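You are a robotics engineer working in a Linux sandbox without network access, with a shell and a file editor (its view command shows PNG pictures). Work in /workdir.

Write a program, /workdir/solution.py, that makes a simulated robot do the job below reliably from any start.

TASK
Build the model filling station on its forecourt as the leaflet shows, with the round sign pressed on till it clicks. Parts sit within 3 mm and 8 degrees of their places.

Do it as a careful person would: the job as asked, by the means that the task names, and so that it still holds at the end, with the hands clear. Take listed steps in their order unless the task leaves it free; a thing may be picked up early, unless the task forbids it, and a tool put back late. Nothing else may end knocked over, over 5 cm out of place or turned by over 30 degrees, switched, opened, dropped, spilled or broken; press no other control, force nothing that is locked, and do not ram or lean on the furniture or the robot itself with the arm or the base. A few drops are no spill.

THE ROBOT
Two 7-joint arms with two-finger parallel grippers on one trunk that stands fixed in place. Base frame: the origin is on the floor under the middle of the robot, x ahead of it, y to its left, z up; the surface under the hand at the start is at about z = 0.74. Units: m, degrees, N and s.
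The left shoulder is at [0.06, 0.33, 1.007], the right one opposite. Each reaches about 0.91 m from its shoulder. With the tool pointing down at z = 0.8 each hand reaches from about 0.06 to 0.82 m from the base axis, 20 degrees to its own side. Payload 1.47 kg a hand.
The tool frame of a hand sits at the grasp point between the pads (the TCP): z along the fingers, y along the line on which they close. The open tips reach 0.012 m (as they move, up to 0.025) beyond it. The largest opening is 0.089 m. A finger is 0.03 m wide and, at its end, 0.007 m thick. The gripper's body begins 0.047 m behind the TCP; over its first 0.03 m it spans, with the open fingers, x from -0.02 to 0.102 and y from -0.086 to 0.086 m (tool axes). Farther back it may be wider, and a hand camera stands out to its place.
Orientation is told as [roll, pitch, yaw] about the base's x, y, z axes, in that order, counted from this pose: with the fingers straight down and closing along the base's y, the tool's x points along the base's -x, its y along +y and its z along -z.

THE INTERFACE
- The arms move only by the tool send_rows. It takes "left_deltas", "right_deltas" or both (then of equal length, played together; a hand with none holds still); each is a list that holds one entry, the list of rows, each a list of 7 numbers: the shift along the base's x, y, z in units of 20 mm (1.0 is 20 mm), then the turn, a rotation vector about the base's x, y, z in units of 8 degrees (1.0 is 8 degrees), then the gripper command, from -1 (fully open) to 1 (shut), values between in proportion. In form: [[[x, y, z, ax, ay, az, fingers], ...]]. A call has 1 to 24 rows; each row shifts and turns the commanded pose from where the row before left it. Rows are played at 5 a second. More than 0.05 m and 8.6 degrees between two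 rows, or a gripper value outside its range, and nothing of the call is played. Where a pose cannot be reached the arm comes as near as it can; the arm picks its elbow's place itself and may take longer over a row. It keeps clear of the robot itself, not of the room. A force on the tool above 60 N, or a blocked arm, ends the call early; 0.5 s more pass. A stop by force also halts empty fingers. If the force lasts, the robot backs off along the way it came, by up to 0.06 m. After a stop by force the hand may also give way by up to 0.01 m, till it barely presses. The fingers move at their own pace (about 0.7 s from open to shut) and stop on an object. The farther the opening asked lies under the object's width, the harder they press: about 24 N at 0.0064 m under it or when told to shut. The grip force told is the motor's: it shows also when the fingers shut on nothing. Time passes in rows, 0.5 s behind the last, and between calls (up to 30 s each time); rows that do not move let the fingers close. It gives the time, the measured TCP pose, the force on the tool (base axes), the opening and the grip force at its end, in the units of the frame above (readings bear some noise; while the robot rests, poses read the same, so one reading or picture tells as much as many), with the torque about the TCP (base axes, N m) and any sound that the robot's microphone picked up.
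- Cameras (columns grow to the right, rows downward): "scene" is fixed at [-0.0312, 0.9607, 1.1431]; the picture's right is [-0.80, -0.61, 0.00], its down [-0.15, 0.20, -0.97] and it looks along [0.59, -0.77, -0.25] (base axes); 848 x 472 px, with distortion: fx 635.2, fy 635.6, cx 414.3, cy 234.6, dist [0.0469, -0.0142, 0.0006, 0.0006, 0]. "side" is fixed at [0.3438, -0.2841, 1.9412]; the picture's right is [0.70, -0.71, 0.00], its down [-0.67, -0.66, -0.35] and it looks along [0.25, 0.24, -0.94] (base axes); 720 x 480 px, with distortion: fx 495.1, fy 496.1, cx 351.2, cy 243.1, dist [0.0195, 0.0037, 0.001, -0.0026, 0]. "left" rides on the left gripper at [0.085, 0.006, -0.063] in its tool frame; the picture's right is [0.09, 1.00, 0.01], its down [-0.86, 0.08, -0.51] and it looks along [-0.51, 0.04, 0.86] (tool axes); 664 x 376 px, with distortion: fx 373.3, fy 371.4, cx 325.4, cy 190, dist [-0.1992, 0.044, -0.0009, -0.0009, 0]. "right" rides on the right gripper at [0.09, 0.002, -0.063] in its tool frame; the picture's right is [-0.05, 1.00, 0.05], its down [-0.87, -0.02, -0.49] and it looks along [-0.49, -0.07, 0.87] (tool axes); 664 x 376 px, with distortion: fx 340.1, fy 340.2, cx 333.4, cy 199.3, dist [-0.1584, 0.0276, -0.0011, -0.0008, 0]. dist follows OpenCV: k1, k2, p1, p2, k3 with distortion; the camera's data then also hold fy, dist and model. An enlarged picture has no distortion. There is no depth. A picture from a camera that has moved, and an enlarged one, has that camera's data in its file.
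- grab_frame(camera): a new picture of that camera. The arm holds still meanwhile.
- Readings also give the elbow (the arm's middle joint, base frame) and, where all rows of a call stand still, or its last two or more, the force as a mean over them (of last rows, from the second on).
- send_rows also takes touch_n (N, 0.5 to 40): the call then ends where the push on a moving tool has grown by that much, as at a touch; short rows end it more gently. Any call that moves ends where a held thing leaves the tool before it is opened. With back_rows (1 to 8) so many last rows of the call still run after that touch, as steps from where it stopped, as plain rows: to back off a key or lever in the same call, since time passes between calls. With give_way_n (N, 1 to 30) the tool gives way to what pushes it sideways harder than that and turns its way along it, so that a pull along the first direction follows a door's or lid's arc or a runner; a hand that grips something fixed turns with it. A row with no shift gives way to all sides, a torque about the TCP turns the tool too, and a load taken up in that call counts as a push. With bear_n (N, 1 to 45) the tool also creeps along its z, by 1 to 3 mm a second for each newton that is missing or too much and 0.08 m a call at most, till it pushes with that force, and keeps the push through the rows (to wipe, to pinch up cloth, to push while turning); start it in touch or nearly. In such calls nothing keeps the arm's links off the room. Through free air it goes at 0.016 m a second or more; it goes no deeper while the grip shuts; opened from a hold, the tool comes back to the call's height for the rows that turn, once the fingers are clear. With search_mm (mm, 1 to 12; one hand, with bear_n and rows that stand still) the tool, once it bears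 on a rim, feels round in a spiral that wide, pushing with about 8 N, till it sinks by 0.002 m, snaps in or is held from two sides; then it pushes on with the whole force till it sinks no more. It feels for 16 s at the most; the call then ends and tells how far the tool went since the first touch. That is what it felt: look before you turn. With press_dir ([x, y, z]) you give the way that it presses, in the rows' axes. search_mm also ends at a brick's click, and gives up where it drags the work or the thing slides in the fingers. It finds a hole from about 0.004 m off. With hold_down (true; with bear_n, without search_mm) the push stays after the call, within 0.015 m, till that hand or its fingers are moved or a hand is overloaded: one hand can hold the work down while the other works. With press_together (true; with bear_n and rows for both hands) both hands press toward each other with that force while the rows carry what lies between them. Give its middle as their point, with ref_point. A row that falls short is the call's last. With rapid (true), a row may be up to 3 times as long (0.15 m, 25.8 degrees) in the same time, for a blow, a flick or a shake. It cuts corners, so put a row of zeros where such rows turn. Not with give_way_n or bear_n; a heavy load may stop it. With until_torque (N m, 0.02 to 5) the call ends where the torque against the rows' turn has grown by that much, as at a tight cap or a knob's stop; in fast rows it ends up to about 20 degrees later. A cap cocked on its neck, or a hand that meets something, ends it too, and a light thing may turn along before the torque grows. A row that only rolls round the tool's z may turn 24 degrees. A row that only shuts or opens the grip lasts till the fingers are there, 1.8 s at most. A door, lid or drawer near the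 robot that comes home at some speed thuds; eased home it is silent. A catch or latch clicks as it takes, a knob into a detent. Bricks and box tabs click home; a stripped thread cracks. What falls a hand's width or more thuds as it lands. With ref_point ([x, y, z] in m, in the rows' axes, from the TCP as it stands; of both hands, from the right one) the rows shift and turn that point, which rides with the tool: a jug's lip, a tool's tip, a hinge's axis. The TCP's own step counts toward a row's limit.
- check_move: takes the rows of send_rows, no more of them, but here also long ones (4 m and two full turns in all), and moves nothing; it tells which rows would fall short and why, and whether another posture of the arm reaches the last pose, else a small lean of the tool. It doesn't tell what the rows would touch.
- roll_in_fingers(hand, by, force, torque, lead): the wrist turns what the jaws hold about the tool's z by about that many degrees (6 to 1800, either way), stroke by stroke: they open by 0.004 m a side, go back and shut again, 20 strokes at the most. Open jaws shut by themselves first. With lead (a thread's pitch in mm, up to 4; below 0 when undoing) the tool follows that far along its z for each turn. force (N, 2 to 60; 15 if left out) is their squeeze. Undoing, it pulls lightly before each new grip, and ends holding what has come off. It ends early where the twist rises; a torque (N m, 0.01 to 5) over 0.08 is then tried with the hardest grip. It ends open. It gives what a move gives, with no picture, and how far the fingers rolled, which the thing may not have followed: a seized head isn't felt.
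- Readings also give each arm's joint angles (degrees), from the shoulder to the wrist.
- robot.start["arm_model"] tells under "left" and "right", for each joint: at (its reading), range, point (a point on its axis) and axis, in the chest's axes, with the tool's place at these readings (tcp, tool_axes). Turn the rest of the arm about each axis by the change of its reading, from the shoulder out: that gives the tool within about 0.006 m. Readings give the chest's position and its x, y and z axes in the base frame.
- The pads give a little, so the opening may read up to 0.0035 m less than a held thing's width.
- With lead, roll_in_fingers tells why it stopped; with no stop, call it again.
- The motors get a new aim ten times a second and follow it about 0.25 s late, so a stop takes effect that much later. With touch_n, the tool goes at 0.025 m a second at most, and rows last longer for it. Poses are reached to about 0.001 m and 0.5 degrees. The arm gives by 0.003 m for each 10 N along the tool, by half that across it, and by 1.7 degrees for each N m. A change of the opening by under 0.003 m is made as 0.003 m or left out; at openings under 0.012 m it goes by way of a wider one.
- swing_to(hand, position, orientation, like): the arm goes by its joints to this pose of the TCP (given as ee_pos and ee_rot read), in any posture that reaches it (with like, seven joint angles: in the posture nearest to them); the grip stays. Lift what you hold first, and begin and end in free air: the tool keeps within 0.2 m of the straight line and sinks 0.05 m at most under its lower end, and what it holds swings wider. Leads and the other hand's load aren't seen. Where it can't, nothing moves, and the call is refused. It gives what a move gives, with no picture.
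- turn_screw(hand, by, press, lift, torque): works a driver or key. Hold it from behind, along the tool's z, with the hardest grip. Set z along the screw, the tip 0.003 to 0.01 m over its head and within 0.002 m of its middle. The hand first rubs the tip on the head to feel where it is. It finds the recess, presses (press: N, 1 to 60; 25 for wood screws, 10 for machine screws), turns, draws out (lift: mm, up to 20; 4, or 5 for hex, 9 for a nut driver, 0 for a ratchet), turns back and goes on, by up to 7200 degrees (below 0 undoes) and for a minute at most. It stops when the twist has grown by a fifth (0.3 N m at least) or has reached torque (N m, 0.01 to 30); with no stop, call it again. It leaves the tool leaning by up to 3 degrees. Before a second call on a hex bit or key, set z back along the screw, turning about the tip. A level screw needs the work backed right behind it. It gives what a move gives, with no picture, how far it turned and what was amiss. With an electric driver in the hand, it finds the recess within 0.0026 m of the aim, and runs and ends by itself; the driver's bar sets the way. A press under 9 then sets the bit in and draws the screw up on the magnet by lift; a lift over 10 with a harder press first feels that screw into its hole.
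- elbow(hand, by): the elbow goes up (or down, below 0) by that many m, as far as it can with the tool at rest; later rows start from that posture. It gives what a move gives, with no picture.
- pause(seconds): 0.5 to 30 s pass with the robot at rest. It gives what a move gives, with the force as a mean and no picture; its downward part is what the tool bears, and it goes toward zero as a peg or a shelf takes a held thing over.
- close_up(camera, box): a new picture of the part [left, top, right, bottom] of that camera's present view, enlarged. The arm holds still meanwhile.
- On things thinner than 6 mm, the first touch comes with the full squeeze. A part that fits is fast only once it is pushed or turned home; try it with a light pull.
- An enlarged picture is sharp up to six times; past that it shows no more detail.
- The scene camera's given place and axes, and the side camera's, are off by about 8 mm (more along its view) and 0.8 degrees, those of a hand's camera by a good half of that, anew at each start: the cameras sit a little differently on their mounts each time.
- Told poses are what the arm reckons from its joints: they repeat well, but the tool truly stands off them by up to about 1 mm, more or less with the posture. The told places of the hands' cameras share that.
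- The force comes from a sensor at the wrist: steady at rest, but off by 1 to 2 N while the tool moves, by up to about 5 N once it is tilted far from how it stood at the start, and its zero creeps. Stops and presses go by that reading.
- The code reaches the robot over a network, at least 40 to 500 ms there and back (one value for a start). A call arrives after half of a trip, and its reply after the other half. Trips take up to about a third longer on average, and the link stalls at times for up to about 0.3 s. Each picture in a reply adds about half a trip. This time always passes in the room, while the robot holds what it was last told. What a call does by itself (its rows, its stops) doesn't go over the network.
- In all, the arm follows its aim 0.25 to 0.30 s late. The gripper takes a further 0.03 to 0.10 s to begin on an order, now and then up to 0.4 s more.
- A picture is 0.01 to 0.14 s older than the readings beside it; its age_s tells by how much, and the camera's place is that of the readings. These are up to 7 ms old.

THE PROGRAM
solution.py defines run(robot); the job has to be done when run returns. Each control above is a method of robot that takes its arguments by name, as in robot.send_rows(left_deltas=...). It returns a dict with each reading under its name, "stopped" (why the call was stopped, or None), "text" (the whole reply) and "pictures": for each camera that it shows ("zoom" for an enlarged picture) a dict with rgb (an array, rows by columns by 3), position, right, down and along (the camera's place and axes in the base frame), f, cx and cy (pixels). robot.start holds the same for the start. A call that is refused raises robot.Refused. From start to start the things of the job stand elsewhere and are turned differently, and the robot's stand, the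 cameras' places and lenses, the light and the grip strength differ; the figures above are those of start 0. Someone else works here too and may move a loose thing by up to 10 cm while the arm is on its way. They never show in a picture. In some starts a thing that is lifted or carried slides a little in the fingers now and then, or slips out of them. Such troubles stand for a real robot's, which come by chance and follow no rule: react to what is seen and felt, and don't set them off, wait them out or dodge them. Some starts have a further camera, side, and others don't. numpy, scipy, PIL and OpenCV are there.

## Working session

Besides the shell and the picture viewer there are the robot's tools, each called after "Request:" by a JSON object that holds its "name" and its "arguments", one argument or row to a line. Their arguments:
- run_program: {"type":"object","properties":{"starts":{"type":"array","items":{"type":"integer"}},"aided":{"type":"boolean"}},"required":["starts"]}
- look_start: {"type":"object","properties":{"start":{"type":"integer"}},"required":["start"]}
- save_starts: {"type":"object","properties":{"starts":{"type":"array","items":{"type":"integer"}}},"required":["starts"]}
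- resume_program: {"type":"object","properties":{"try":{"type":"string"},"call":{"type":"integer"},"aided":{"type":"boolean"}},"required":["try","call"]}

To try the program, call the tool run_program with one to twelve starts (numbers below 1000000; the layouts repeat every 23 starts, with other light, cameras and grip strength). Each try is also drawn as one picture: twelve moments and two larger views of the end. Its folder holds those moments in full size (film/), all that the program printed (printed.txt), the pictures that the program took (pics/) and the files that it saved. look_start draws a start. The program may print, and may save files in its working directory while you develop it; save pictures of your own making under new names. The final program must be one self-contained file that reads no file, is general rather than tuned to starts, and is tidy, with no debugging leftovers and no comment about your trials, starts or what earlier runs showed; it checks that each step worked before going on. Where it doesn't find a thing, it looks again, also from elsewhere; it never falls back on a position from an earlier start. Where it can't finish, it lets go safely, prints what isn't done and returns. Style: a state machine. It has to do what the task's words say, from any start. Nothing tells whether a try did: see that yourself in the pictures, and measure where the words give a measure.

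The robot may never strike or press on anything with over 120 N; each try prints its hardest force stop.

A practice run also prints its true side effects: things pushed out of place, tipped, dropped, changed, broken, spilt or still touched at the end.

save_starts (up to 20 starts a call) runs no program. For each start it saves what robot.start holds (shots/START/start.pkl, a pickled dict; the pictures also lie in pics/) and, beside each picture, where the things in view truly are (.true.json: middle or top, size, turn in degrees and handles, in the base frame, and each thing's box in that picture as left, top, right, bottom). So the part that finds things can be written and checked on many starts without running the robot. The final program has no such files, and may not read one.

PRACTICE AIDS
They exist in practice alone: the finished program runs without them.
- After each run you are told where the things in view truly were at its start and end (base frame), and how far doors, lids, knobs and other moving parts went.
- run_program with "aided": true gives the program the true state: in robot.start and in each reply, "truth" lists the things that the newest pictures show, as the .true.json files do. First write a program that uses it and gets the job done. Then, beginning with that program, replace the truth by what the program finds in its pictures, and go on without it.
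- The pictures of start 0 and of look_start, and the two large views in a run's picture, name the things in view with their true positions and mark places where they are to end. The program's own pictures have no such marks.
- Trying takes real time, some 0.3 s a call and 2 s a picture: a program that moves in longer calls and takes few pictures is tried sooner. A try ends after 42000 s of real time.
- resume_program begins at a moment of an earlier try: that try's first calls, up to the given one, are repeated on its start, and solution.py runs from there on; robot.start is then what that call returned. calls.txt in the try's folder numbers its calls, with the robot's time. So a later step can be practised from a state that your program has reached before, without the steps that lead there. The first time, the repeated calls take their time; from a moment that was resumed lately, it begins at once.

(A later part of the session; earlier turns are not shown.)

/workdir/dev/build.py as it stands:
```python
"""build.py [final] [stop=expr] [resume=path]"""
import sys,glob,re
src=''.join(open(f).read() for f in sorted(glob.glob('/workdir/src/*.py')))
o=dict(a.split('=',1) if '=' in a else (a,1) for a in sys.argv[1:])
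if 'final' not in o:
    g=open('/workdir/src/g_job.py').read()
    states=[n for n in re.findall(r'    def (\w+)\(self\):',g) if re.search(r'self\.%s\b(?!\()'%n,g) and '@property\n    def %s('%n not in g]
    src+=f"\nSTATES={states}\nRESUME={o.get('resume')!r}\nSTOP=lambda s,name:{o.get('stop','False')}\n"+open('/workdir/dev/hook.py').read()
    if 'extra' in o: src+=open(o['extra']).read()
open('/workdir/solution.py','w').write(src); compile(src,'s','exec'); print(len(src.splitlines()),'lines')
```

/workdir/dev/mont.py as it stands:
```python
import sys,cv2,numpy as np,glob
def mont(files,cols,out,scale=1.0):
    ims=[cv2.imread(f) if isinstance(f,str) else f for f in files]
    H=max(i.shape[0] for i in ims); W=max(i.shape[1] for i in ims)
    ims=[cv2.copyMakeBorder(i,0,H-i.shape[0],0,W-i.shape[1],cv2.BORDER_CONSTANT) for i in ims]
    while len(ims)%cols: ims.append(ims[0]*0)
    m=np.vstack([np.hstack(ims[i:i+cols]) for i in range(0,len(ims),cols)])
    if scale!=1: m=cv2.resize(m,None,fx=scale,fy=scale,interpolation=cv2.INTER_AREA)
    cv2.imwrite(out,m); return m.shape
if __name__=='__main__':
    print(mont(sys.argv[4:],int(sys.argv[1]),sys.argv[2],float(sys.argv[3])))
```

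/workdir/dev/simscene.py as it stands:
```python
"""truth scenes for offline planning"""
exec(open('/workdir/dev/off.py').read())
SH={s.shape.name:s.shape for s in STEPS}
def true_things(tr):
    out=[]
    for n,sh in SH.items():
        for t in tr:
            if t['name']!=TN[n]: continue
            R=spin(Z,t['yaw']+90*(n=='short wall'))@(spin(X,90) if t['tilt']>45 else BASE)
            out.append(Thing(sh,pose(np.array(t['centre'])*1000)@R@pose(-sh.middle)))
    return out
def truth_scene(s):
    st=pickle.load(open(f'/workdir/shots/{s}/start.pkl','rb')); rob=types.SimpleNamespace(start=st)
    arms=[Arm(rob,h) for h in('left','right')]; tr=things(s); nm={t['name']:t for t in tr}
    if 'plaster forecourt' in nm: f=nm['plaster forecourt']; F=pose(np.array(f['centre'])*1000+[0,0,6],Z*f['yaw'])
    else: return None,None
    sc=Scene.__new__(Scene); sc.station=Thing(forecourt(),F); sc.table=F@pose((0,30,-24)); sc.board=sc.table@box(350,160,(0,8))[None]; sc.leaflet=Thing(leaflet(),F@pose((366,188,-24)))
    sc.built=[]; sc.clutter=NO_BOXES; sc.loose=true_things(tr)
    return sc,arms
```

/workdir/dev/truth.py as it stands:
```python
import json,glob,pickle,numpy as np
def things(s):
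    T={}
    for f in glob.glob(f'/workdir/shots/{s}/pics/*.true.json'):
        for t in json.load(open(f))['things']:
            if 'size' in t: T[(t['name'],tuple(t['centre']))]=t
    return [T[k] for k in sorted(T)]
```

Request:
{"name": "run_program", "arguments": {
  "starts": [1038,1039,1040,1041,1042]
}}

```text
start 1038: the program ran to its end; ended at 1060 s after 611 calls; force stops 0; side effects: none; picture: runs/053_start1038/film.png
truly, at the start (base frame, m): shop front middle [0.779, 0.364, 0.788], turned -85.0 degrees; long shop wall middle [0.674, 0.355, 0.788], turned -85.0 degrees; short shop wall middle [0.7, 0.398, 0.788], turned 177.0 degrees; short shop wall middle [0.705, 0.307, 0.788], turned 174.0 degrees; shop roof middle [0.611, 0.343, 0.759], turned -98.0 degrees; red fuel pump middle [0.721, -0.193, 0.779], turned -86.0 degrees; green fuel pump middle [0.7, -0.094, 0.779], turned -99.0 degrees; canopy column middle [0.792, -0.121, 0.8], turned -16.0 degrees; canopy column middle [0.797, -0.147, 0.8], turned 97.0 degrees; station canopy middle [0.631, -0.252, 0.756], turned -52.0 degrees; sign pole middle [0.83, -0.194, 0.8], turned 106.0 degrees; model taxi middle [0.475, 0.333, 0.762], turned 51.0 degrees; round sign middle [0.661, -0.126, 0.756], turned 2.0 degrees
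truly, at the end (base frame, m): shop front middle [0.691, 0.01, 0.794], turned -85.0 degrees; long shop wall middle [0.735, 0.015, 0.794], turned 95.0 degrees; short shop wall middle [0.719, -0.038, 0.794], turned -85.0 degrees; short shop wall middle [0.709, 0.064, 0.794], turned -85.0 degrees; shop roof middle [0.714, 0.013, 0.837], turned -85.0 degrees; red fuel pump middle [0.631, 0.148, 0.791], turned -85.0 degrees; green fuel pump middle [0.635, 0.108, 0.791], turned -85.0 degrees; canopy column middle [0.627, 0.188, 0.806], turned -85.0 degrees; canopy column middle [0.638, 0.068, 0.806], turned -175.0 degrees; station canopy middle [0.633, 0.128, 0.858], turned -85.0 degrees; sign pole middle [0.597, -0.034, 0.804], turned 95.0 degrees; model taxi middle [0.578, 0.123, 0.78], turned -85.0 degrees; round sign middle [0.597, -0.034, 0.874], turned 95.0 degrees
The filling station is built.
goals shop fr 692,11,793; long wa 736,15,793; short w 709,63,793; short w 718,-38,793; roof 714,13,836; red pum 631,148,791; green p 635,108,791; column 628,188,806; column 638,68,806; canopy 633,128,857; pole 597,-34,803; taxi 579,123,781; sign 597,-34,873; F [648.5, 89.1, 765.3]
robot 1060 s real 1964 s calls 611 pics 138 MB 697

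start 1039: the program ran to its end; ended at 1187 s after 649 calls; force stops 0; side effects: none; picture: runs/053_start1039/film.png
truly, at the start (base frame, m): shop front middle [0.588, -0.257, 0.779], turned -103.0 degrees; long shop wall middle [0.486, -0.233, 0.779], turned -103.0 degrees; short shop wall middle [0.554, -0.286, 0.779], turned 5.0 degrees; short shop wall middle [0.566, -0.197, 0.779], turned -24.0 degrees; shop roof middle [0.681, -0.367, 0.751], turned 79.0 degrees; red fuel pump middle [0.686, 0.245, 0.771], turned -105.0 degrees; green fuel pump middle [0.684, 0.206, 0.771], turned -163.0 degrees; canopy column middle [0.624, 0.227, 0.792], turned -14.0 degrees; canopy column middle [0.596, 0.26, 0.792], turned -166.0 degrees; station canopy middle [0.843, 0.276, 0.747], turned 11.0 degrees; sign pole middle [0.642, 0.327, 0.791], turned -101.0 degrees; model taxi middle [0.849, -0.268, 0.75], turned 53.0 degrees; round sign middle [0.685, 0.3, 0.748], turned -80.0 degrees; club t-shirt middle [0.4, 0.021, 0.77], its own corners (two of the hem, then the upper outer ends) [[0.424, 0.099, 0.735], [0.423, 0.017, 0.735], [0.301, 0.025, 0.736], [0.479, 0.064, 0.738]], the middle of its top edge [0.328, -0.058, 0.735], 17% lying open; model filling station leaflet middle [0.501, 0.407, 0.866], turned 77.0 degrees; blue project board middle [0.667, -0.007, 0.743], turned 77.0 degrees
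truly, at the end (base frame, m): shop front middle [0.679, 0.074, 0.785], turned 77.0 degrees; long shop wall middle [0.637, 0.085, 0.785], turned 77.0 degrees; short shop wall middle [0.669, 0.129, 0.785], turned 77.0 degrees; short shop wall middle [0.646, 0.03, 0.785], turned 77.0 degrees; shop roof middle [0.658, 0.08, 0.829], turned 77.0 degrees; red fuel pump middle [0.694, -0.075, 0.783], turned -102.0 degrees; green fuel pump middle [0.703, -0.036, 0.783], turned 77.0 degrees; canopy column middle [0.685, -0.114, 0.798], turned -13.0 degrees; canopy column middle [0.712, 0.003, 0.798], turned 77.0 degrees; station canopy middle [0.699, -0.056, 0.849], turned -103.0 degrees; sign pole middle [0.783, 0.087, 0.795], turned -104.0 degrees; model taxi middle [0.752, -0.068, 0.772], turned 77.0 degrees; round sign middle [0.783, 0.087, 0.866], turned 77.0 degrees; model filling station leaflet middle [0.501, 0.407, 0.866], turned 77.0 degrees
The filling station is built.
goals shop fr 678,75,785; long wa 636,84,785; short w 645,30,785; short w 668,129,785; roof 657,80,828; red pum 693,-75,782; green p 702,-36,782; column 684,-114,797; column 711,3,797; canopy 698,-55,849; pole 782,88,795; taxi 750,-67,773; sign 782,88,865; F [695.1, -13.4, 757.0]
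robot 1187 s real 2195 s calls 649 pics 146 MB 731

start 1040: the program ran to its end; ended at 1196 s after 643 calls; force stops 0; side effects: none; picture: runs/053_start1040/film.png
truly, at the start (base frame, m): shop front middle [0.67, 0.26, 0.79], turned 97.0 degrees; long shop wall middle [0.774, 0.272, 0.79], turned 97.0 degrees; short shop wall middle [0.717, 0.306, 0.79], turned -173.0 degrees; short shop wall middle [0.727, 0.226, 0.79], turned -173.0 degrees; shop roof middle [0.584, 0.227, 0.762], turned -45.0 degrees; red fuel pump middle [0.738, -0.281, 0.782], turned -89.0 degrees; green fuel pump middle [0.706, -0.189, 0.782], turned 21.0 degrees; canopy column middle [0.801, -0.178, 0.803], turned 7.0 degrees; canopy column middle [0.805, -0.257, 0.803], turned 81.0 degrees; station canopy middle [0.6, -0.276, 0.758], turned 82.0 degrees; sign pole middle [0.833, -0.307, 0.802], turned 93.0 degrees; model taxi middle [0.463, 0.193, 0.765], turned 121.0 degrees; round sign middle [0.701, -0.257, 0.759], turned 161.0 degrees; plaster forecourt middle [0.651, -0.006, 0.762], turned -83.0 degrees; blue project board middle [0.681, -0.003, 0.754], turned -83.0 degrees
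truly, at the end (base frame, m): shop front middle [0.697, -0.084, 0.796], turned -83.0 degrees; long shop wall middle [0.741, -0.079, 0.796], turned 97.0 degrees; short shop wall middle [0.725, -0.132, 0.796], turned -83.0 degrees; short shop wall middle [0.713, -0.03, 0.796], turned -83.0 degrees; shop roof middle [0.72, -0.081, 0.84], turned -84.0 degrees; red fuel pump middle [0.632, 0.051, 0.794], turned -83.0 degrees; green fuel pump middle [0.637, 0.012, 0.794], turned 97.0 degrees; canopy column middle [0.642, -0.028, 0.809], turned -83.0 degrees; canopy column middle [0.628, 0.091, 0.809], turned -173.0 degrees; station canopy middle [0.635, 0.031, 0.86], turned -83.0 degrees; sign pole middle [0.604, -0.131, 0.806], turned 97.0 degrees; model taxi middle [0.582, 0.025, 0.783], turned -83.0 degrees; round sign middle [0.604, -0.131, 0.877], turned 97.0 degrees
The filling station is built.
goals shop fr 696,-83,797; long wa 740,-78,797; short w 712,-30,797; short w 724,-131,797; roof 718,-81,840; red pum 632,52,794; green p 637,12,794; column 627,92,809; column 641,-28,809; canopy 634,32,861; pole 604,-131,807; taxi 581,26,785; sign 604,-131,877; F [650.9, -6.2, 768.8]
robot 1196 s real 2186 s calls 643 pics 144 MB 706

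start 1041: the program ran to its end; ended at 1203 s after 618 calls; force stops 0; side effects: none; picture: runs/053_start1041/film.png
truly, at the start (base frame, m): shop front middle [0.748, 0.317, 0.796], turned 87.0 degrees; long shop wall middle [0.65, 0.323, 0.796], turned 91.0 degrees; short shop wall middle [0.687, 0.371, 0.796], turned -167.0 degrees; short shop wall middle [0.702, 0.295, 0.796], turned 169.0 degrees; shop roof middle [0.592, 0.306, 0.767], turned -98.0 degrees; red fuel pump middle [0.683, -0.197, 0.787], turned -2.0 degrees; green fuel pump middle [0.689, -0.152, 0.787], turned -25.0 degrees; canopy column middle [0.781, -0.154, 0.808], turned -75.0 degrees; canopy column middle [0.805, -0.193, 0.808], turned 93.0 degrees; station canopy middle [0.569, -0.218, 0.764], turned 120.0 degrees; sign pole middle [0.786, -0.237, 0.808], turned 80.0 degrees; model taxi middle [0.424, 0.284, 0.767], turned 70.0 degrees; round sign middle [0.686, -0.272, 0.764], turned -85.0 degrees; plaster forecourt middle [0.64, 0.059, 0.768], turned -85.0 degrees
truly, at the end (base frame, m): shop front middle [0.682, -0.02, 0.802], turned -85.0 degrees; long shop wall middle [0.726, -0.016, 0.802], turned -85.0 degrees; short shop wall middle [0.709, -0.068, 0.802], turned 95.0 degrees; short shop wall middle [0.7, 0.033, 0.802], turned 95.0 degrees; shop roof middle [0.704, -0.018, 0.845], turned 95.0 degrees; red fuel pump middle [0.622, 0.118, 0.799], turned 95.0 degrees; green fuel pump middle [0.626, 0.078, 0.799], turned 95.0 degrees; canopy column middle [0.619, 0.158, 0.814], turned -85.0 degrees; canopy column middle [0.629, 0.038, 0.814], turned -175.0 degrees; station canopy middle [0.624, 0.098, 0.866], turned 95.0 degrees; sign pole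 middle [0.587, -0.064, 0.812], turned 95.0 degrees; model taxi middle [0.571, 0.093, 0.788], turned -86.0 degrees; round sign middle [0.587, -0.064, 0.882], turned 95.0 degrees
The filling station is built.
goals shop fr 682,-20,802; long wa 726,-16,802; short w 700,33,802; short w 708,-69,802; roof 704,-18,845; red pum 623,118,799; green p 626,78,799; column 620,158,814; column 629,38,814; canopy 625,98,866; pole 587,-63,812; taxi 571,94,790; sign 587,-63,882; F [639.8, 59.3, 773.9]
robot 1203 s real 2197 s calls 618 pics 138 MB 732

start 1042: the program ran to its end; ended at 1461 s after 804 calls; force stops 0; side effects: none; picture: runs/053_start1042/film.png
truly, at the start (base frame, m): shop front middle [0.457, -0.324, 0.792], turned 77.0 degrees; long shop wall middle [0.577, -0.356, 0.792], turned 82.0 degrees; short shop wall middle [0.519, -0.388, 0.792], turned -8.0 degrees; short shop wall middle [0.51, -0.291, 0.792], turned -13.0 degrees; shop roof middle [0.663, -0.368, 0.763], turned 94.0 degrees; red fuel pump middle [0.634, 0.103, 0.783], turned 122.0 degrees; green fuel pump middle [0.661, 0.185, 0.783], turned 72.0 degrees; canopy column middle [0.552, 0.125, 0.804], turned -98.0 degrees; canopy column middle [0.585, 0.181, 0.804], turned 117.0 degrees; station canopy middle [0.765, 0.104, 0.76], turned 141.0 degrees; sign pole middle [0.568, 0.234, 0.804], turned -98.0 degrees; model taxi middle [0.748, -0.439, 0.767], turned 121.0 degrees; round sign middle [0.612, 0.218, 0.76], turned -114.0 degrees; club t-shirt middle [0.366, -0.093, 0.783], its own corners (two of the hem, then the upper outer ends) [[0.384, -0.014, 0.748], [0.39, -0.096, 0.747], [0.268, -0.098, 0.749], [0.441, -0.045, 0.75]], the middle of its top edge [0.302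, -0.178, 0.747], 17% lying open; blue project board middle [0.635, -0.1, 0.756], turned 82.0 degrees; plaster forecourt middle [0.665, -0.104, 0.764], turned 82.0 degrees
truly, at the end (base frame, m): shop front middle [0.641, -0.017, 0.798], turned 82.0 degrees; long shop wall middle [0.597, -0.011, 0.798], turned 82.0 degrees; short shop wall middle [0.626, 0.037, 0.798], turned 82.0 degrees; short shop wall middle [0.611, -0.064, 0.798], turned 82.0 degrees; shop roof middle [0.62, -0.014, 0.841], turned -99.0 degrees; red fuel pump middle [0.668, -0.165, 0.795], turned 81.0 degrees; green fuel pump middle [0.674, -0.125, 0.795], turned 82.0 degrees; canopy column middle [0.662, -0.205, 0.81], turned -98.0 degrees; canopy column middle [0.679, -0.086, 0.81], turned 172.0 degrees; station canopy middle [0.671, -0.145, 0.862], turned 82.0 degrees; sign pole middle [0.743, 0.004, 0.808], turned -98.0 degrees; model taxi middle [0.725, -0.152, 0.784], turned 82.0 degrees; round sign middle [0.743, 0.004, 0.878], turned 81.0 degrees; model filling station leaflet middle [0.435, 0.299, 0.878], turned 81.0 degrees
bring: stopped (left hand): the held thing left the tool; the commanded pose is now the measured one
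The filling station is built.
goals shop fr 641,-17,798; long wa 598,-11,798; short w 612,-65,798; short w 627,36,798; roof 619,-14,841; red pum 668,-165,796; green p 674,-125,796; column 662,-204,810; column 680,-86,810; canopy 671,-145,862; pole 743,4,808; taxi 724,-153,786; sign 743,4,878; F [664.9, -103.6, 770.1]
robot 1461 s real 2629 s calls 804 pics 176 MB 707
```

```bash
cd /workdir && cp -r src tmp/src_053 && cat dev/x_drop.py && cat dev/sum.sh && python3 dev/build.py "stop=s.setbacks>24 or max(s.tries.values())>7" extra=dev/x_drop.py
```

```text
# practice bench: lets the part go on its way, to exercise the recovery
_tr=Builder.travel; DR=dict(plan=None,rng=None)
def _travel(s,arm,goal):
    if DR['rng'] is None and len(arm.load): DR['rng']=np.random.default_rng(int(abs(s.scene.station.place[0,3])*1000))
    if len(arm.load) and s.plan is not DR['plan'] and s.tries.get(s.plan.step,9)==1 and s.misses==0:
        DR['plan']=s.plan; rng=DR['rng']
        if rng.random()<DROP:
            out,across,back=arm.route(goal,arm.riding,s.surroundings(arm),peril=s.scene.peril)
            j0=arm.solve(out[-1:],arm.joints)[0][0]
            T=np.concatenate([out,arm.path(np.array([j0,*across]),20)[0],back]); k=int(rng.integers(1,len(T)))
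            arm.follow(T[:k])
            if s.plan.thing.shape.name in('roof','canopy','taxi') and rng.random()<TUMBLE:
                ax=X if s.plan.thing.shape.name=='taxi' else X
                for sg in (1,-1):
                    G=pose(25*Z)@arm.tool@spin(ax,sg*65); C=line(arm.tool,G,10)
                    if arm.passes(C,arm.riding,s.surroundings(arm)): arm.follow(C); T=np.array([G]*(k+3)); log('   tumble'); break
            log('   DROP',s.plan.thing.shape.name,k,len(T),pp(inv(s.scene.station.place)@s.carried))
            arm.command=1-2*(arm.width+5)/WIDE_OPEN; arm.follow(np.concatenate([T,T[-1:],T[-1:]])[k:k+3]); arm.command=1.0
            raise Trouble('dropped '+s.plan.thing.shape.name)
    _tr(s,arm,goal)
Builder.travel=_travel; DROP=0.7; TUMBLE=0.7
#!/bin/bash
# sum.sh run : unusual events per start
for d in /workdir/runs/$(printf %03d $1)_start*; do echo -n "${d##*_}: "; awk '/PLAN/{p=$2} /^== (missed|find_st|inspect|straighten)/{printf "%s@%s(%s) ",$2,$4,p} /STAGE/{printf "stage(%s) ",$2} /^!!/{printf "!!(%s) ",p}' $d/log.txt; echo; done
2418 lines
```

Request:
{"name": "run_program", "arguments": {
  "starts": [2396,2402,2405,2411],
  "aided": true
}}

```text
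start 2396: the program ran to its end; ended at 1168 s after 516 calls; force stops 0; side effects: none; picture: runs/054_start2396/film.png
truly, at the start (base frame, m): shop front middle [0.588, -0.257, 0.779], turned -103.0 degrees; long shop wall middle [0.486, -0.233, 0.779], turned -103.0 degrees; short shop wall middle [0.554, -0.286, 0.779], turned 5.0 degrees; short shop wall middle [0.566, -0.197, 0.779], turned -24.0 degrees; shop roof middle [0.681, -0.367, 0.751], turned 79.0 degrees; red fuel pump middle [0.686, 0.245, 0.771], turned -105.0 degrees; green fuel pump middle [0.684, 0.206, 0.771], turned -163.0 degrees; canopy column middle [0.624, 0.227, 0.792], turned -14.0 degrees; canopy column middle [0.596, 0.26, 0.792], turned -166.0 degrees; station canopy middle [0.843, 0.276, 0.747], turned 11.0 degrees; sign pole middle [0.642, 0.327, 0.791], turned -101.0 degrees; model taxi middle [0.849, -0.268, 0.75], turned 53.0 degrees; round sign middle [0.685, 0.3, 0.748], turned -80.0 degrees; club t-shirt middle [0.4, 0.021, 0.77], its own corners (two of the hem, then the upper outer ends) [[0.424, 0.099, 0.735], [0.423, 0.017, 0.735], [0.301, 0.025, 0.736], [0.479, 0.064, 0.738]], the middle of its top edge [0.328, -0.058, 0.735], 17% lying open; model filling station leaflet middle [0.501, 0.407, 0.866], turned 77.0 degrees; blue project board middle [0.667, -0.007, 0.743], turned 77.0 degrees
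truly, at the end (base frame, m): shop front middle [0.588, -0.257, 0.779], turned -103.0 degrees; long shop wall middle [0.569, 0.089, 0.745], turned -108.0 degrees; short shop wall middle [0.67, 0.129, 0.785], turned 77.0 degrees; short shop wall middle [0.657, 0.028, 0.772], turned 77.0 degrees; shop roof middle [0.681, -0.367, 0.751], turned 79.0 degrees; red fuel pump middle [0.686, 0.245, 0.771], turned -105.0 degrees; green fuel pump middle [0.684, 0.206, 0.771], turned -163.0 degrees; canopy column middle [0.624, 0.227, 0.792], turned -14.0 degrees; canopy column middle [0.596, 0.26, 0.792], turned -166.0 degrees; station canopy middle [0.843, 0.276, 0.747], turned 11.0 degrees; sign pole middle [0.642, 0.327, 0.791], turned -101.0 degrees; model taxi middle [0.849, -0.268, 0.75], turned 53.0 degrees; round sign middle [0.685, 0.3, 0.748], turned -80.0 degrees; club t-shirt middle [0.4, 0.021, 0.77], its own corners (two of the hem, then the upper outer ends) [[0.424, 0.099, 0.735], [0.423, 0.017, 0.735], [0.301, 0.025, 0.736], [0.479, 0.064, 0.738]], the middle of its top edge [0.328, -0.058, 0.735], 17% lying open; blue project board middle [0.667, -0.007, 0.743], turned 77.0 degrees; plaster forecourt middle [0.696, -0.013, 0.751], turned 77.0 degrees
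bring: dropped short wall
bring: dropped long wall
choose: the short wall is not to be seen
choose: the short wall is not to be seen
choose: the short wall is not to be seen
drag: there is no way to get at the short wall
drag: there is no way to get at the short wall
Not done: short wall, long wall, shop front, roof, red pump, green pump, column, column, canopy, pole, sign, taxi, click of the sign
goals shop fr 680,75,785; long wa 637,85,785; short w 647,30,785; short w 670,129,785; roof 659,80,828; red pum 694,-75,783; green p 703,-36,783; column 685,-114,798; column 713,3,798; canopy 699,-55,849; pole 784,87,795; taxi 751,-68,773; sign 784,87,865; F [696.4, -13.5, 757.3]
robot 1167 s real 2582 s calls 516 pics 160 MB 755

start 2402: the program ran to its end; ended at 2101 s after 1017 calls; force stops 0; side effects: none; picture: runs/054_start2402/film.png
truly, at the start (base frame, m): shop front middle [0.657, 0.256, 0.794], turned 92.0 degrees; long shop wall middle [0.762, 0.259, 0.794], turned 92.0 degrees; short shop wall middle [0.708, 0.298, 0.794], turned -178.0 degrees; short shop wall middle [0.694, 0.199, 0.794], turned -168.0 degrees; shop roof middle [0.589, 0.254, 0.765], turned -70.0 degrees; red fuel pump middle [0.683, -0.271, 0.785], turned -47.0 degrees; green fuel pump middle [0.66, -0.236, 0.785], turned 99.0 degrees; canopy column middle [0.749, -0.236, 0.806], turned 79.0 degrees; canopy column middle [0.779, -0.245, 0.806], turned 109.0 degrees; station canopy middle [0.561, -0.27, 0.762], turned -121.0 degrees; sign pole middle [0.771, -0.343, 0.806], turned 108.0 degrees; model taxi middle [0.508, 0.298, 0.772], turned 85.0 degrees; round sign middle [0.67, -0.308, 0.782], turned 150.0 degrees; plaster forecourt middle [0.614,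 -0.007, 0.766], turned -88.0 degrees; blue project board middle [0.644, -0.006, 0.758], turned -88.0 degrees
truly, at the end (base frame, m): shop front middle [0.652, -0.089, 0.8], turned -88.0 degrees; long shop wall middle [0.697, -0.087, 0.8], turned 92.0 degrees; short shop wall middle [0.677, -0.139, 0.8], turned 92.0 degrees; short shop wall middle [0.674, -0.037, 0.8], turned 92.0 degrees; shop roof middle [0.674, -0.088, 0.843], turned 91.0 degrees; red fuel pump middle [0.601, 0.052, 0.797], turned -88.0 degrees; green fuel pump middle [0.565, -0.267, 0.778], turned -144.0 degrees; canopy column middle [0.749, -0.236, 0.806], turned 79.0 degrees; canopy column middle [0.779, -0.245, 0.806], turned 109.0 degrees; station canopy middle [0.561, -0.27, 0.762], turned -121.0 degrees; sign pole middle [0.771, -0.343, 0.806], turned 108.0 degrees; model taxi middle [0.508, 0.298, 0.772], turned 85.0 degrees; round sign middle [0.67, -0.308, 0.782], turned 150.0 degrees; plaster forecourt middle [0.614, -0.007, 0.766], turned -88.0 degrees; blue project board middle [0.644, -0.006, 0.758], turned -88.0 degrees
bring: dropped short wall
bring: stopped in row 4 (left hand): the force on the tool changed by as much as was asked; the commanded pose now lies on the row's line, as far along as the tool got
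bring: dropped long wall
bring: dropped shop front
bring: dropped roof
bring: dropped red pump
bring: dropped green pump
choose: the green pump is not to be seen
choose: the green pump is not to be seen
choose: the green pump is not to be seen
choose: the green pump is not to be seen
choose: the green pump is not to be seen
choose: the green pump is not to be seen
choose: the green pump is not to be seen
Not done: green pump, column, column, canopy, pole, sign, taxi, click of the sign
goals shop fr 652,-88,800; long wa 696,-87,800; short w 673,-36,800; short w 676,-138,800; roof 674,-87,843; red pum 601,53,797; green p 602,13,797; column 600,93,812; column 603,-27,812; canopy 601,33,864; pole 555,-126,810; taxi 547,31,788; sign 555,-126,880; F [614.2, -6.9, 771.9]
robot 2101 s real 3553 s calls 1017 pics 280 MB 753

start 2405: the program ran to its end; ended at 1769 s after 775 calls; force stops 0; side effects: none; picture: runs/054_start2405/film.png
truly, at the start (base frame, m): shop front middle [0.724, 0.444, 0.776], turned -88.0 degrees; long shop wall middle [0.635, 0.421, 0.776], turned -88.0 degrees; short shop wall middle [0.666, 0.456, 0.776], turned -167.0 degrees; short shop wall middle [0.704, 0.371, 0.776], turned -180.0 degrees; shop roof middle [0.363, 0.389, 0.74], turned 100.0 degrees; red fuel pump middle [0.643, -0.105, 0.768], turned 143.0 degrees; green fuel pump middle [0.637, -0.035, 0.768], turned 118.0 degrees; canopy column middle [0.752, -0.067, 0.789], turned -176.0 degrees; canopy column middle [0.748, -0.103, 0.789], turned 92.0 degrees; station canopy middle [0.485, -0.154, 0.744], turned 129.0 degrees; sign pole middle [0.763, -0.145, 0.788], turned 92.0 degrees; model taxi middle [0.564, 0.45, 0.755], turned -46.0 degrees;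 round sign middle [0.682, -0.078, 0.744], turned 90.0 degrees; plaster forecourt middle [0.594, 0.157, 0.748], turned -88.0 degrees; blue project board middle [0.624, 0.158, 0.74], turned -88.0 degrees
truly, at the end (base frame, m): shop front middle [0.631, 0.075, 0.782], turned -88.0 degrees; long shop wall middle [0.675, 0.077, 0.782], turned 92.0 degrees; short shop wall middle [0.652, 0.128, 0.782], turned -88.0 degrees; short shop wall middle [0.655, 0.026, 0.782], turned -88.0 degrees; shop roof middle [0.654, 0.076, 0.826], turned 92.0 degrees; red fuel pump middle [0.578, 0.216, 0.78], turned -88.0 degrees; green fuel pump middle [0.579, 0.176, 0.78], turned 92.0 degrees; canopy column middle [0.581, 0.136, 0.795], turned -88.0 degrees; canopy column middle [0.577, 0.256, 0.795], turned 92.0 degrees; station canopy middle [0.579, 0.196, 0.846], turned 92.0 degrees; sign pole middle [0.534, 0.036, 0.792], turned 92.0 degrees; model taxi middle [0.544, 0.392, 0.755], turned -46.0 degrees; round sign middle [0.534, 0.036, 0.863], turned 92.0 degrees; plaster forecourt middle [0.592, 0.156, 0.748], turned -88.0 degrees; blue project board middle [0.624, 0.158, 0.74], turned -88.0 degrees
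bring: dropped short wall
bring: dropped red pump
bring: dropped sign
BUG kages/numpy/_core/_methods.py", line 43, in _amax
    return umr_maximum(a, axis, None, out, keepdims, initial, where)
ValueError: zero-size array to reduction operation maximum which has no identity

Not done: taxi
goals shop fr 630,75,782; long wa 674,77,782; short w 650,127,782; short w 654,25,782; roof 652,76,825; red pum 577,215,779; green p 579,175,779; column 576,255,794; column 580,135,794; canopy 578,195,846; pole 533,36,792; taxi 524,194,770; sign 533,36,862; F [591.4, 155.8, 753.8]
robot 1768 s real 2687 s calls 775 pics 176 MB 726

start 2411: the program ran to its end; ended at 2591 s after 1286 calls; force stops 0; side effects: none; picture: runs/054_start2411/film.png
truly, at the start (base frame, m): shop front middle [0.646, -0.296, 0.779], turned -96.0 degrees; long shop wall middle [0.511, -0.258, 0.779], turned -98.0 degrees; short shop wall middle [0.574, -0.311, 0.779], turned -6.0 degrees; short shop wall middle [0.584, -0.232, 0.779], turned -7.0 degrees; shop roof middle [0.72, -0.258, 0.751], turned -108.0 degrees; red fuel pump middle [0.693, 0.164, 0.771], turned -30.0 degrees; green fuel pump middle [0.689, 0.256, 0.771], turned 139.0 degrees; canopy column middle [0.591, 0.226, 0.792], turned 164.0 degrees; canopy column middle [0.619, 0.266, 0.792], turned 111.0 degrees; station canopy middle [0.824, 0.246, 0.747], turned -41.0 degrees; sign pole middle [0.604, 0.312, 0.791], turned -97.0 degrees; model taxi middle [0.919, -0.254, 0.75], turned -136.0 degrees; round sign middle [0.636, 0.222, 0.748], turned 149.0 degrees; model filling station leaflet middle [0.469, 0.373, 0.866], turned 83.0 degrees; club t-shirt middle [0.412, -0.022, 0.77], its own corners (two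 of the hem, then the upper outer ends) [[0.427, 0.058, 0.735], [0.436, -0.024, 0.735], [0.314, -0.029, 0.737], [0.486, 0.029, 0.738]], the middle of its top edge [0.35, -0.108, 0.735], 17% lying open
truly, at the end (base frame, m): shop front middle [0.685, 0.063, 0.785], turned 83.0 degrees; long shop wall middle [0.641, 0.068, 0.785], turned -97.0 degrees; short shop wall middle [0.669, 0.116, 0.785], turned 83.0 degrees; short shop wall middle [0.657, 0.015, 0.785], turned 83.0 degrees; shop roof middle [0.663, 0.066, 0.829], turned -97.0 degrees; red fuel pump middle [0.716, -0.084, 0.783], turned -97.0 degrees; green fuel pump middle [0.721, -0.044, 0.783], turned -96.0 degrees; canopy column middle [0.712, -0.123, 0.798], turned 173.0 degrees; canopy column middle [0.726, -0.004, 0.798], turned -7.0 degrees; station canopy middle [0.719, -0.063, 0.849], turned 83.0 degrees; sign pole middle [0.695, 0.28, 0.792], turned 83.0 degrees; model taxi middle [0.919, -0.254, 0.75], turned -136.0 degrees; round sign middle [0.637, 0.222, 0.748], turned 149.0 degrees; model filling station leaflet middle [0.469, 0.373, 0.866], turned 83.0 degrees; blue project board middle [0.681, -0.019, 0.743], turned 83.0 degrees; plaster forecourt middle [0.711, -0.023, 0.751], turned 83.0 degrees
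bring: dropped short wall
bring: dropped long wall
bring: dropped roof
choose: the short wall is not to be seen
bring: dropped red pump
bring: dropped green pump
bring: dropped pole
drag: there is no way to get at the pole
drag: there is no way to get at the pole
drag: there is no way to get at the pole
Not done: pole, sign, taxi, click of the sign
goals shop fr 685,63,786; long wa 641,68,786; short w 657,15,786; short w 669,116,786; roof 663,65,829; red pum 716,-84,783; green p 721,-44,783; column 712,-123,798; column 725,-4,798; canopy 718,-64,850; pole 786,88,796; taxi 772,-70,774; sign 786,88,866; F [711.1, -22.6, 757.9]
robot 2591 s real 3728 s calls 1286 pics 316 MB 710
```

```bash
cd /workdir && tail -42 runs/054_start2405/log.txt | cut -c1-170; cat dev/dg.py
```

```text
== approach call 766 real 2651
   #767 t1757.2 send_rows l 1  F [0.0, 0.6, -0.3] w 52.0  
   #768 t1759.3 swing_to l 0  dj 0 dp 0.9 w 52.0  
   picture 172 left
   locate taxi [172] 0.35 [-0.3, 0.2, 0.2] [-0.1, -0.1, 0.3]
== choose call 769 real 2657
   #770 t1762.1 swing_to l 0  dj 5 dp 0.4 w 52.0  
   picture 173 left
   #772 t1765.5 swing_to l 0  dj 1 dp 0.5 w 52.0  
   picture 174 left
   #774 t1768.2 swing_to l 0  dj 0 dp 0.3 w 52.0  
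   picture 175 left
!! ValueError('zero-size array to reduction operation maximum which has no identity')
Traceback (most recent call last):
  File "solution.py", line 2341, in g
    try: nxt=f(s)
             ~^^^
  File "solution.py", line 1933, in choose
    scene.review(self.look_alone(self.nearest(things[0].middle), points, 3, (210, 260, 320, 400)), [shape])
    ~~~~~~~~~~~~^^^^^^^^^^^^^^^^^^^^^^^^^^^^^^^^^^^^^^^^^^^^^^^^^^^^^^^^^^^^^^^^^^^^^^^^^^^^^^^^^^^^^^^^^^^
  File "solution.py", line 2327, in rev
    old=list(s.loose); t0=time.time(); _rev(s,views,wanted)
                                       ~~~~^^^^^^^^^^^^^^^^
  File "solution.py", line 1426, in review
    self.seek(alike, views, how)
    ~~~~~~~~~^^^^^^^^^^^^^^^^^^^
  File "solution.py", line 1415, in seek
    rivals += [sighted(shape, place, views, others) for place in search(shape, unexplained, spots, bed, ups, others)]
                                                                 ~~~~~~^^^^^^^^^^^^^^^^^^^^^^^^^^^^^^^^^^^^^^^^^^^^^
  File "solution.py", line 837, in search
    trials = np.concatenate([layings(shape, up, views, spots, bed, others, pitch) for up in ups])
                             ~~~~~~~^^^^^^^^^^^^^^^^^^^^^^^^^^^^^^^^^^^^^^^^^^^^^
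  File "solution.py", line 825, in layings
    share, count = colour_share(views, tops[ledges >= propped] + propped * Z, palette)
                   ~~~~~~~~~~~~^^^^^^^^^^^^^^^^^^^^^^^^^^^^^^^^^^^^^^^^^^^^^^^^^^^^^^^
  File "solution.py", line 647, in colour_share
    fit = fit + view.free[cell] * np.float32(view.features[cell][:, colours]).max(1)
                                  ~~~~~~~~~~~~~~~~~~~~~~~~~~~~~~~~~~~~~~~~~~~~~~~^^^
ValueError: zero-size array to reduction operation maximum which has no identity

"""dg.py run start [fromCall toCall] : compact story"""
import sys,re
r,s=sys.argv[1:3]; a,b=(int(x) for x in (sys.argv[3:5] or (0,99999)))
call=0; last={}; pics=[]; out=[]; part=''
for l in open(f'/workdir/runs/{int(r):03d}_start{s}/log.txt'):
    m=re.match(r'== (\w+) call (\d+)',l)
    if m: call=int(m[2]); st=m[1]
    mm=re.match(r'     ([a-z ]+) (\d\.\d\d \[.*)',l)
    if mm: last[mm[1]]=last.get(mm[1],[])[-1:]+[re.sub(r'(\d\d)\.\d\b|(?<=[\[ -]\d)\.\d\b',r'\1',mm[2].strip()).replace(', ',',')]
    if l.startswith('   picture'): pics.append(l.split()[1])
    if not a<=call<=b: continue
    if m and st in('missed','drag','set_down','inspect','find_station','press','straighten','give_up','survey'): print(f'{st}@{call}',end=' ')
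    if 'PLAN' in l:
        part=re.match(r'   PLAN ([a-z ]+) (left|right)',l)[1]
        print(f'\n{call} p{pics[-1]}',re.sub(r'\.\d\b','',l.strip()[5:]).replace(', ',','),'<',last.get(part,[''])[-1 - (part in('short wall','column')):],end=' ')
    if l.startswith('!!'): print('!!'+l[12:60].strip(),end=' ')
    if 'DROP' in l: print('DROP',re.sub(r'\.\d\b','',l[l.index('['):l.index(']')+1]),end=' ')
print()
```

```bash
cd /workdir && n=$(grep -n "DROP pole" runs/054_start2411/log.txt | cut -d: -f1); tail -n +$n runs/054_start2411/log.txt | grep -v "swing_to\|send_rows\|picture\|locate" | cut -c1-150 | head -70
```

```text
   DROP pole 22 36 [169.0, 5.7, 18.5] [27.7, 5.0, 67.1]
!! Trouble('dropped pole')
== recover call 950 real 2932
== survey call 954 real 2937
   review 6s missing ['pole'] 
     sign 0.78 [622.2, 199.9, 749.1] [92.8, -0.7, 148.2] 
     taxi 0.68 [918.9, -252.5, 733.9] [-0.4, 0.2, -135.6]
   review 21s missing [] 
     sign 0.77 [622.2, 199.9, 749.1] [92.8, -0.3, 148.2] 
     taxi 0.68 [918.8, -252.5, 734.0] [-0.5, 0.3, -135.5] 
     pole 0.94 [637.7, -223.3, 752.8] [103.7, -79.2, -20.0]
   offsets [-0.2, 0.1, -0.1]
   cal ['[-2.7, 2.6, 2.2] [0.2, 0.1, -0.1]', '[1.0, 4.9, -4.1] [-0.1, 0.7, -0.2]'] [710.7, -22.3, 757.7] [0.0, 0.0, 83.4] leaflet [364.3, 191.1, -24.2
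== choose call 975 real 2996
   review 1s missing [] 
     pole 0.89 [624.8, -322.9, 754.5] [163.1, -82.1, 100.1]
== drag call 983 real 3026
!! Trouble('there is no way to get at the pole')
== recover call 983 real 3026
== survey call 985 real 3032
   review 14s missing [] 
     sign 0.83 [622.3, 199.8, 749.5] [93.4, -0.9, 148.2] 
     taxi 0.81 [919.4, -253.2, 733.7] [0.0, -0.2, -136.0] 
     pole 0.29 [571.4, 351.5, 740.2] [-27.7, 37.0, 6.0]
   offsets [-0.2, 0.1, -0.1]
   cal ['[-2.7, 2.6, 2.2] [0.2, 0.1, -0.1]', '[1.0, 4.9, -4.1] [-0.1, 0.7, -0.2]'] [710.7, -22.3, 757.6] [0.0, 0.0, 83.4] leaflet [364.4, 191.2, -24.1
== choose call 1027 real 3109
   review 5s missing [] 
     pole 0.76 [752.8, 133.6, 758.3] [-107.4, -62.5, 107.8]
== drag call 1035 real 3142
!! Trouble('there is no way to get at the pole')
== recover call 1035 real 3143
== survey call 1037 real 3152
   review 15s missing [] 
     sign 0.80 [622.2, 200.2, 749.0] [93.0, 0.0, 148.4] 
     taxi 0.74 [919.7, -253.8, 733.2] [-0.0, -0.0, -136.2] 
     pole 0.42 [756.6, 127.5, 758.6] [-113.3, -58.1, 108.5]
   offsets [-0.2, 0.1, -0.1]
   cal ['[-2.7, 2.6, 2.2] [0.2, 0.1, -0.1]', '[1.0, 4.9, -4.1] [-0.1, 0.7, -0.2]'] [710.9, -22.3, 757.5] [0.0, 0.0, 83.4] leaflet [364.3, 191.3, -24.0
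== choose call 1078 real 3230
   review 18s missing [] 
     sign 1.03 [622.2, 199.6, 749.5] [93.0, -0.9, 148.6] 
     pole 0.37 [755.8, 131.1, 760.9] [-106.2, 25.1, 87.0]
== drag call 1088 real 3278
!! Trouble('there is no way to get at the pole')
== recover call 1088 real 3279
== survey call 1090 real 3296
   review 16s missing [] 
     sign 0.84 [622.1, 199.8, 749.3] [93.3, -0.8, 148.3] 
     taxi 0.82 [919.4, -253.1, 733.9] [-0.1, -0.1, -135.9] 
     pole 0.27 [533.5, 151.3, 741.7] [-20.8, 21.5, 142.4]
   offsets [-0.2, 0.1, -0.1]
   cal ['[-2.7, 2.6, 2.2] [0.2, 0.1, -0.1]', '[1.0, 4.9, -4.1] [-0.1, 0.7, -0.2]'] [710.8, -22.4, 757.4] [0.0, 0.0, 83.4] leaflet [364.4, 191.3, -24.0
== choose call 1134 real 3380
   review 5s missing [] 
     sign 0.88 [622.0, 199.7, 749.5] [93.5, -0.7, 148.5] 
     pole 0.52 [786.6, 210.3, 750.3] [-102.5, -87.2, 145.6]
   PLAN pole left w8.0 tilt 11/10 [23.4, 0.0, 80.9] [-180.0, 80.0, 0.0] STAGE
== approach call 1142 real 3419
== choose call 1146 real 3433
   review 7s missing [] 
     sign 0.99 [622.4, 199.7, 749.2] [93.5, -0.5, 149.1] 
     pole 0.54 [817.0, 226.4, 742.9] [85.7, 0.8, -47.9]
   PLAN pole left w12.0 tilt 16/70 [-0.0, 23.4, 96.5] [180.0, 70.0, 90.0] STAGE
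== approach call 1153 real 3458
== take call 1157 real 3473
== bring call 1165 real 3483
== aim call 1171 real 3496
   reconcile [-0.3, 0.1, 0.4] [-0.1, 0.1, -0.1]
== bring call 1175 real 3503
```

```bash
cd /workdir && export OMP_NUM_THREADS=1 && grep -n "^def holders" -A10 src/b_shapes.py; grep -n "^def pole" -A12 src/b_shapes.py; sed -n 25,135p src/b_shapes.py; cat dev/ov.py; awk '/== choose call (975|1027|1078|1134|1146) /{f=1; print} f&&/picture/{printf "%s ",$2} /review/{if(f)print ""; f=0}' runs/054_start2411/log.txt; awk '/== survey call 954 /{f=1; print} f&&/picture/{printf "%s ",$2} /review/{if(f)print ""; f=0}' runs/054_start2411/log.txt
```

```text
301:def holders():
302-    """The wooden holders that are part of the project board, in the frame of the table under its middle."""
303-    sockets = [(210, 115, 12.5, 12.5, 10), (265, 115, 12.5, 12.5, 10), (320, 115, 12.5, 10.5, 10)]
304-    slots = [(-262, 125, 61.5, 10.5, 6), (-262, 20, 61.5, 10.5, 6), (-302, 72, 24, 10.5, 6), (-222, 72, 24, 10.5, 6)]
305-    return np.array([pose((x, y, 8)) @ box(half_x, half_y, (0, height)) for x, y, half_x, half_y, height in sockets + slots])
306-
307-
308-def leaflet():
309-    shape, sheet = Shape("leaflet", period=360), Shape("sheet")
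310-    sheet.dots(lattice(np.arange(-200, 201, 25), [0], np.arange(10, 300, 25)), -Y, "bright", 10)
311-    sheet.outline([(-210, 0, 300), (-210, 0, 150), (-210, 0, 70), (-210, 0, 0),
227:def pole():
228-    shape = Shape("pole", ups=(Z, Y, X))
229-    shape.block(box(6, 4, (0, 94)), "steel")
230-    shape.block(box(4, 2.3, (94, 99.5)), "steel", 0.1)
231-    for axis, width in ((X, 12), (Y, 8)):
232-        shape.hold(axis, width, (0, 0, 88), (0, 0, 72), (0, 0, 54))
233-    return shape.finished()
234-
235-
236-def sign():
237-    shape = Shape("sign", ups=(Y, Z), usual=2, play=4)
238-    shape.block(box(10, 7, (0, 11)), "yellow", 0.5)
239-    centre = 31 * Z
class Shape:
    """What a thing looks like, what room it takes and where it can be held.

    Its origin is the middle of its foot, with z up as it stands in the finished model.
    """

    def __init__(self, name, period=180, ups=(Z,), usual=1, play=0.5):
        self.name = name
        self.ups, self.usual = ups, usual  # the sides that can be uppermost at rest; the first so many often are
        self.play = play  # how far askew it can sit between the pads
        self.sample = 0.04  # the share of its marks that a view must show to count half
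        self.twins = spin(Z, np.arange(0, 360, period))  # turns that leave it looking the same
        self.solids = NO_BOXES
        self.edges = np.zeros((0, 4, 3))  # point, normal of one face, of the other, direction
        self.spots = np.zeros((0, 2, 3))  # point, normal
        self.channels = np.zeros(0, int)
        self.weights = np.zeros(0)
        self.holds = []  # (pose with y along the line of closing, width)

    def solid(self, piece):
        self.solids = np.concatenate([self.solids, piece[None]])

    def edge(self, a, b, normal, other_normal):
        count = int(np.clip(norm(b - a) / 2.5, 3, 20))
        rest = np.broadcast_to([normal, other_normal, unit(b - a)], (count, 3, 3))
        points = np.linspace(a, b, count + 2)[1:-1, None]
        self.edges = np.concatenate([self.edges, np.concatenate([points, rest], axis=1)])

    def outline(self, points, normal, closed=True):
        points, normal = np.array(points, float), unit(np.array(normal, float))
        for a, b in list(zip(points, np.roll(points, -1, axis=0)))[:None if closed else -1]:
            self.edge(a, b, normal, normal)

    def circle(self, centre, radius, side, rim=True):
        """Outlines a disc that faces this side, or a ring drawn on one."""
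        ring = [centre + radius * SPOKES, side + 0 * SPOKES, SPOKES if rim else side + 0 * SPOKES, np.cross(SPOKES, Y)]
        self.edges = np.concatenate([self.edges] + int(1 + radius / 15) * [np.stack(ring, axis=1)])

    def dots(self, points, normals, colour, weight=1.0):
        spots = np.stack(np.broadcast_arrays(points, unit(np.array(normals, float))), axis=1)
        self.spots = np.concatenate([self.spots, spots])
        self.channels = np.r_[self.channels, [CHANNEL[colour]] * len(spots)]
        self.weights = np.r_[self.weights, [weight / len(spots)] * len(spots)]

    def patch(self, piece, faces, colour, weight=1.0, outlined=True):
        """Colours these faces of a box, over whatever colour was there."""
        covered = np.abs(carry(inv(piece), self.spots[:, 0])).max(1, initial=0) < 1.01
        covered &= (self.spots[:, 1] @ np.transpose(faces)).max(1, initial=0) > 0.9
        self.spots, self.channels, self.weights = (
            table[~covered] for table in (self.spots, self.channels, self.weights))
        for normal in faces:
            u, v = np.roll(normal, 1), np.roll(normal, 2)
            counts = [int(np.clip(norm(rotate(piece, side)) / 3, 1, 5)) for side in (u, v)]
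            grid = [normal + a * u + b * v
                    for a, b in itertools.product(*[np.linspace(-1, 1, 2 * n + 1)[1::2] for n in counts])]
            self.dots(carry(piece, np.array(grid)), normal, colour, weight)
            if outlined:
                self.outline(carry(piece, normal + np.array([u + v, u - v, -u - v, v - u])), normal)

    def block(self, piece, colour, weight=1.0):
        self.solid(piece)
        self.patch(piece, [X, -X, Y, -Y, Z, -Z], colour, weight, outlined=False)
        for along, a, b in itertools.product((X, Y, Z), (-1, 1), (-1, 1)):
            u, v = a * np.roll(along, 1), b * np.roll(along, 2)
            self.edge(*carry(piece, np.array([u + v - along, u + v + along])), u, v)

    def hold(self, axis, width, *points):
        closing = pose(turn=unit(np.cross(Y, axis)) * np.degrees(np.arccos(axis[1])))
        self.holds += [(pose(point) @ closing, width) for point in points]

    def join(self, other, place, marked=True):
        """Takes in another shape that stands at this place, with or without its marks."""
        def moved(marks):
            return rotate(place, marks) + np.outer(np.arange(marks.shape[1]) == 0, origin(place))

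        self.solids = np.concatenate([self.solids, place @ other.solids])
        if marked:
            self.edges = np.concatenate([self.edges, moved(other.edges)])
            self.spots = np.concatenate([self.spots, moved(other.spots)])
            self.channels = np.r_[self.channels, other.channels]
            self.weights = np.r_[self.weights, 0.1 * other.weights]

    def finished(self):
        """Shuffles the marks, so that the first few of them stand for all."""
        order = np.random.default_rng(0).permutation
        self.edges = self.edges[order(len(self.edges))]
        mixed = order(len(self.spots))
        self.spots, self.channels, self.weights = self.spots[mixed], self.channels[mixed], self.weights[mixed]
        self.corners = corners(self.solids)
        self.middle = (self.corners.min(0) + self.corners.max(0)) / 2
        self.radius = norm(self.corners - self.middle, axis=1).max()
        self.plain = len(set(self.channels)) == 1
        return self

    def core(self, rest):
        """A copy whose first marks are those that a turn about the upright moves least, in this pose."""
        def order(marks):
            downward = rotate(rest, marks[:, 1:3])[..., 2].max(1) < -0.5
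            return np.argsort(norm(carry(rest, marks[:, 0])[:, :2], axis=1).clip(14) + 999 * downward, kind="stable")

        core, first = copy.copy(self), order(self.spots)
        core.spots, core.channels, core.weights = self.spots[first], self.channels[first], self.weights[first]
        core.edges = self.edges[order(self.edges)]
        return core

    @property
    def slants(self):
        """Directions of it that may be upward while it stands on an edge and leans on something."""
        ups = np.concatenate([rotate(spin(axis, [angle for angle in range(0, 360, 15) if angle % 90]), np.roll(axis, 1))
                              for axis in (X, Y, Z)])
        return ups[np.degrees(np.arctan2(ups[:, 1], ups[:, 0])).round() % 360 < 360 / len(self.twins)]
"""ov.py run:start cols scale pic-indices... : overlays of the locate calls -> tmp/m.png"""
import sys; A=sys.argv[1:]
exec(open('/workdir/dev/simscene.py').read())
r,s=A[0].split(':'); V,S,tr,calls,start=load2(f'{int(r):03d}_start{s}')
def station(built):
    sh=forecourt()
    for st in STEPS[:len(built)]: sh.join(st.shape,st.goal,all(st.lead))
    return sh.finished()
ims=[]
for n in map(int,A[3:]):
    v=V[n]; items={}; told=v.told; im=None
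    for c in calls:
        for k,t in c[4]:
            if k==n and (c[1] not in items or c[8]>items[c[1]][8]+.06): items[c[1]]=c+(t,)
    im=v.rgb[...,::-1].copy()
    for name,c in items.items():
        v.told=c[10]; sh=station(c[2]) if name=='forecourt' else SH[name]; P=c[9]
        _,seen,shown=v.facing(P,sh.edges); shown&=v.unhidden(sh,P,sh.edges,c[6])
        for u in v.pixels(seen[shown]):
            if abs(u).max()<1e4: cv2.circle(im,(int(u[0]*16),int(u[1]*16)),16,(255,0,255) if name=='forecourt' else (0,255,0),-1,cv2.LINE_AA,4)
    cv2.putText(im,str(n),(5,22),0,.8,(0,255,255),2); ims.append(im)
print(mont(ims,int(A[1]),'/workdir/tmp/m.png',float(A[2])))
== choose call 975 real 2996
232 233 234 
== choose call 1027 real 3109
251 252 253 
== choose call 1078 real 3230
270 271 272 
== choose call 1134 real 3380
289 290 291 
== choose call 1146 real 3433
293 294 295 
== survey call 954 real 2937
225 226 227 228 229 230 231 
```

```bash
cd /workdir && export OMP_NUM_THREADS=1 && python3 dev/ov.py 54:2411 3 0.62 225 227 229 230 232 251 | tail -1; grep -n "^def " dev/off.py dev/simscene.py | cut -c1-120
```

```text
(467, 1235, 3)
dev/off.py:7:def load(run,gains=None):
dev/off.py:14:def draw(v,items,others=NO_BOXES,k=1):
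dev/off.py:21:def pp(P): return f"{np.round(origin(P),1)} {np.round(Rotation.from_matrix(P[:3,:3]).as_euler('xyz',degree
dev/off.py:22:def grid2(x,y,z,p): return np.stack(np.meshgrid(np.arange(*x,p),np.arange(*y,p),[z]),-1).reshape(-1,3).ast
dev/off.py:24:def err(sh,P,tr):
dev/off.py:35:def load2(run):
dev/off.py:44:def trueF(tr):
dev/simscene.py:4:def true_things(tr):
dev/simscene.py:12:def truth_scene(s):
```

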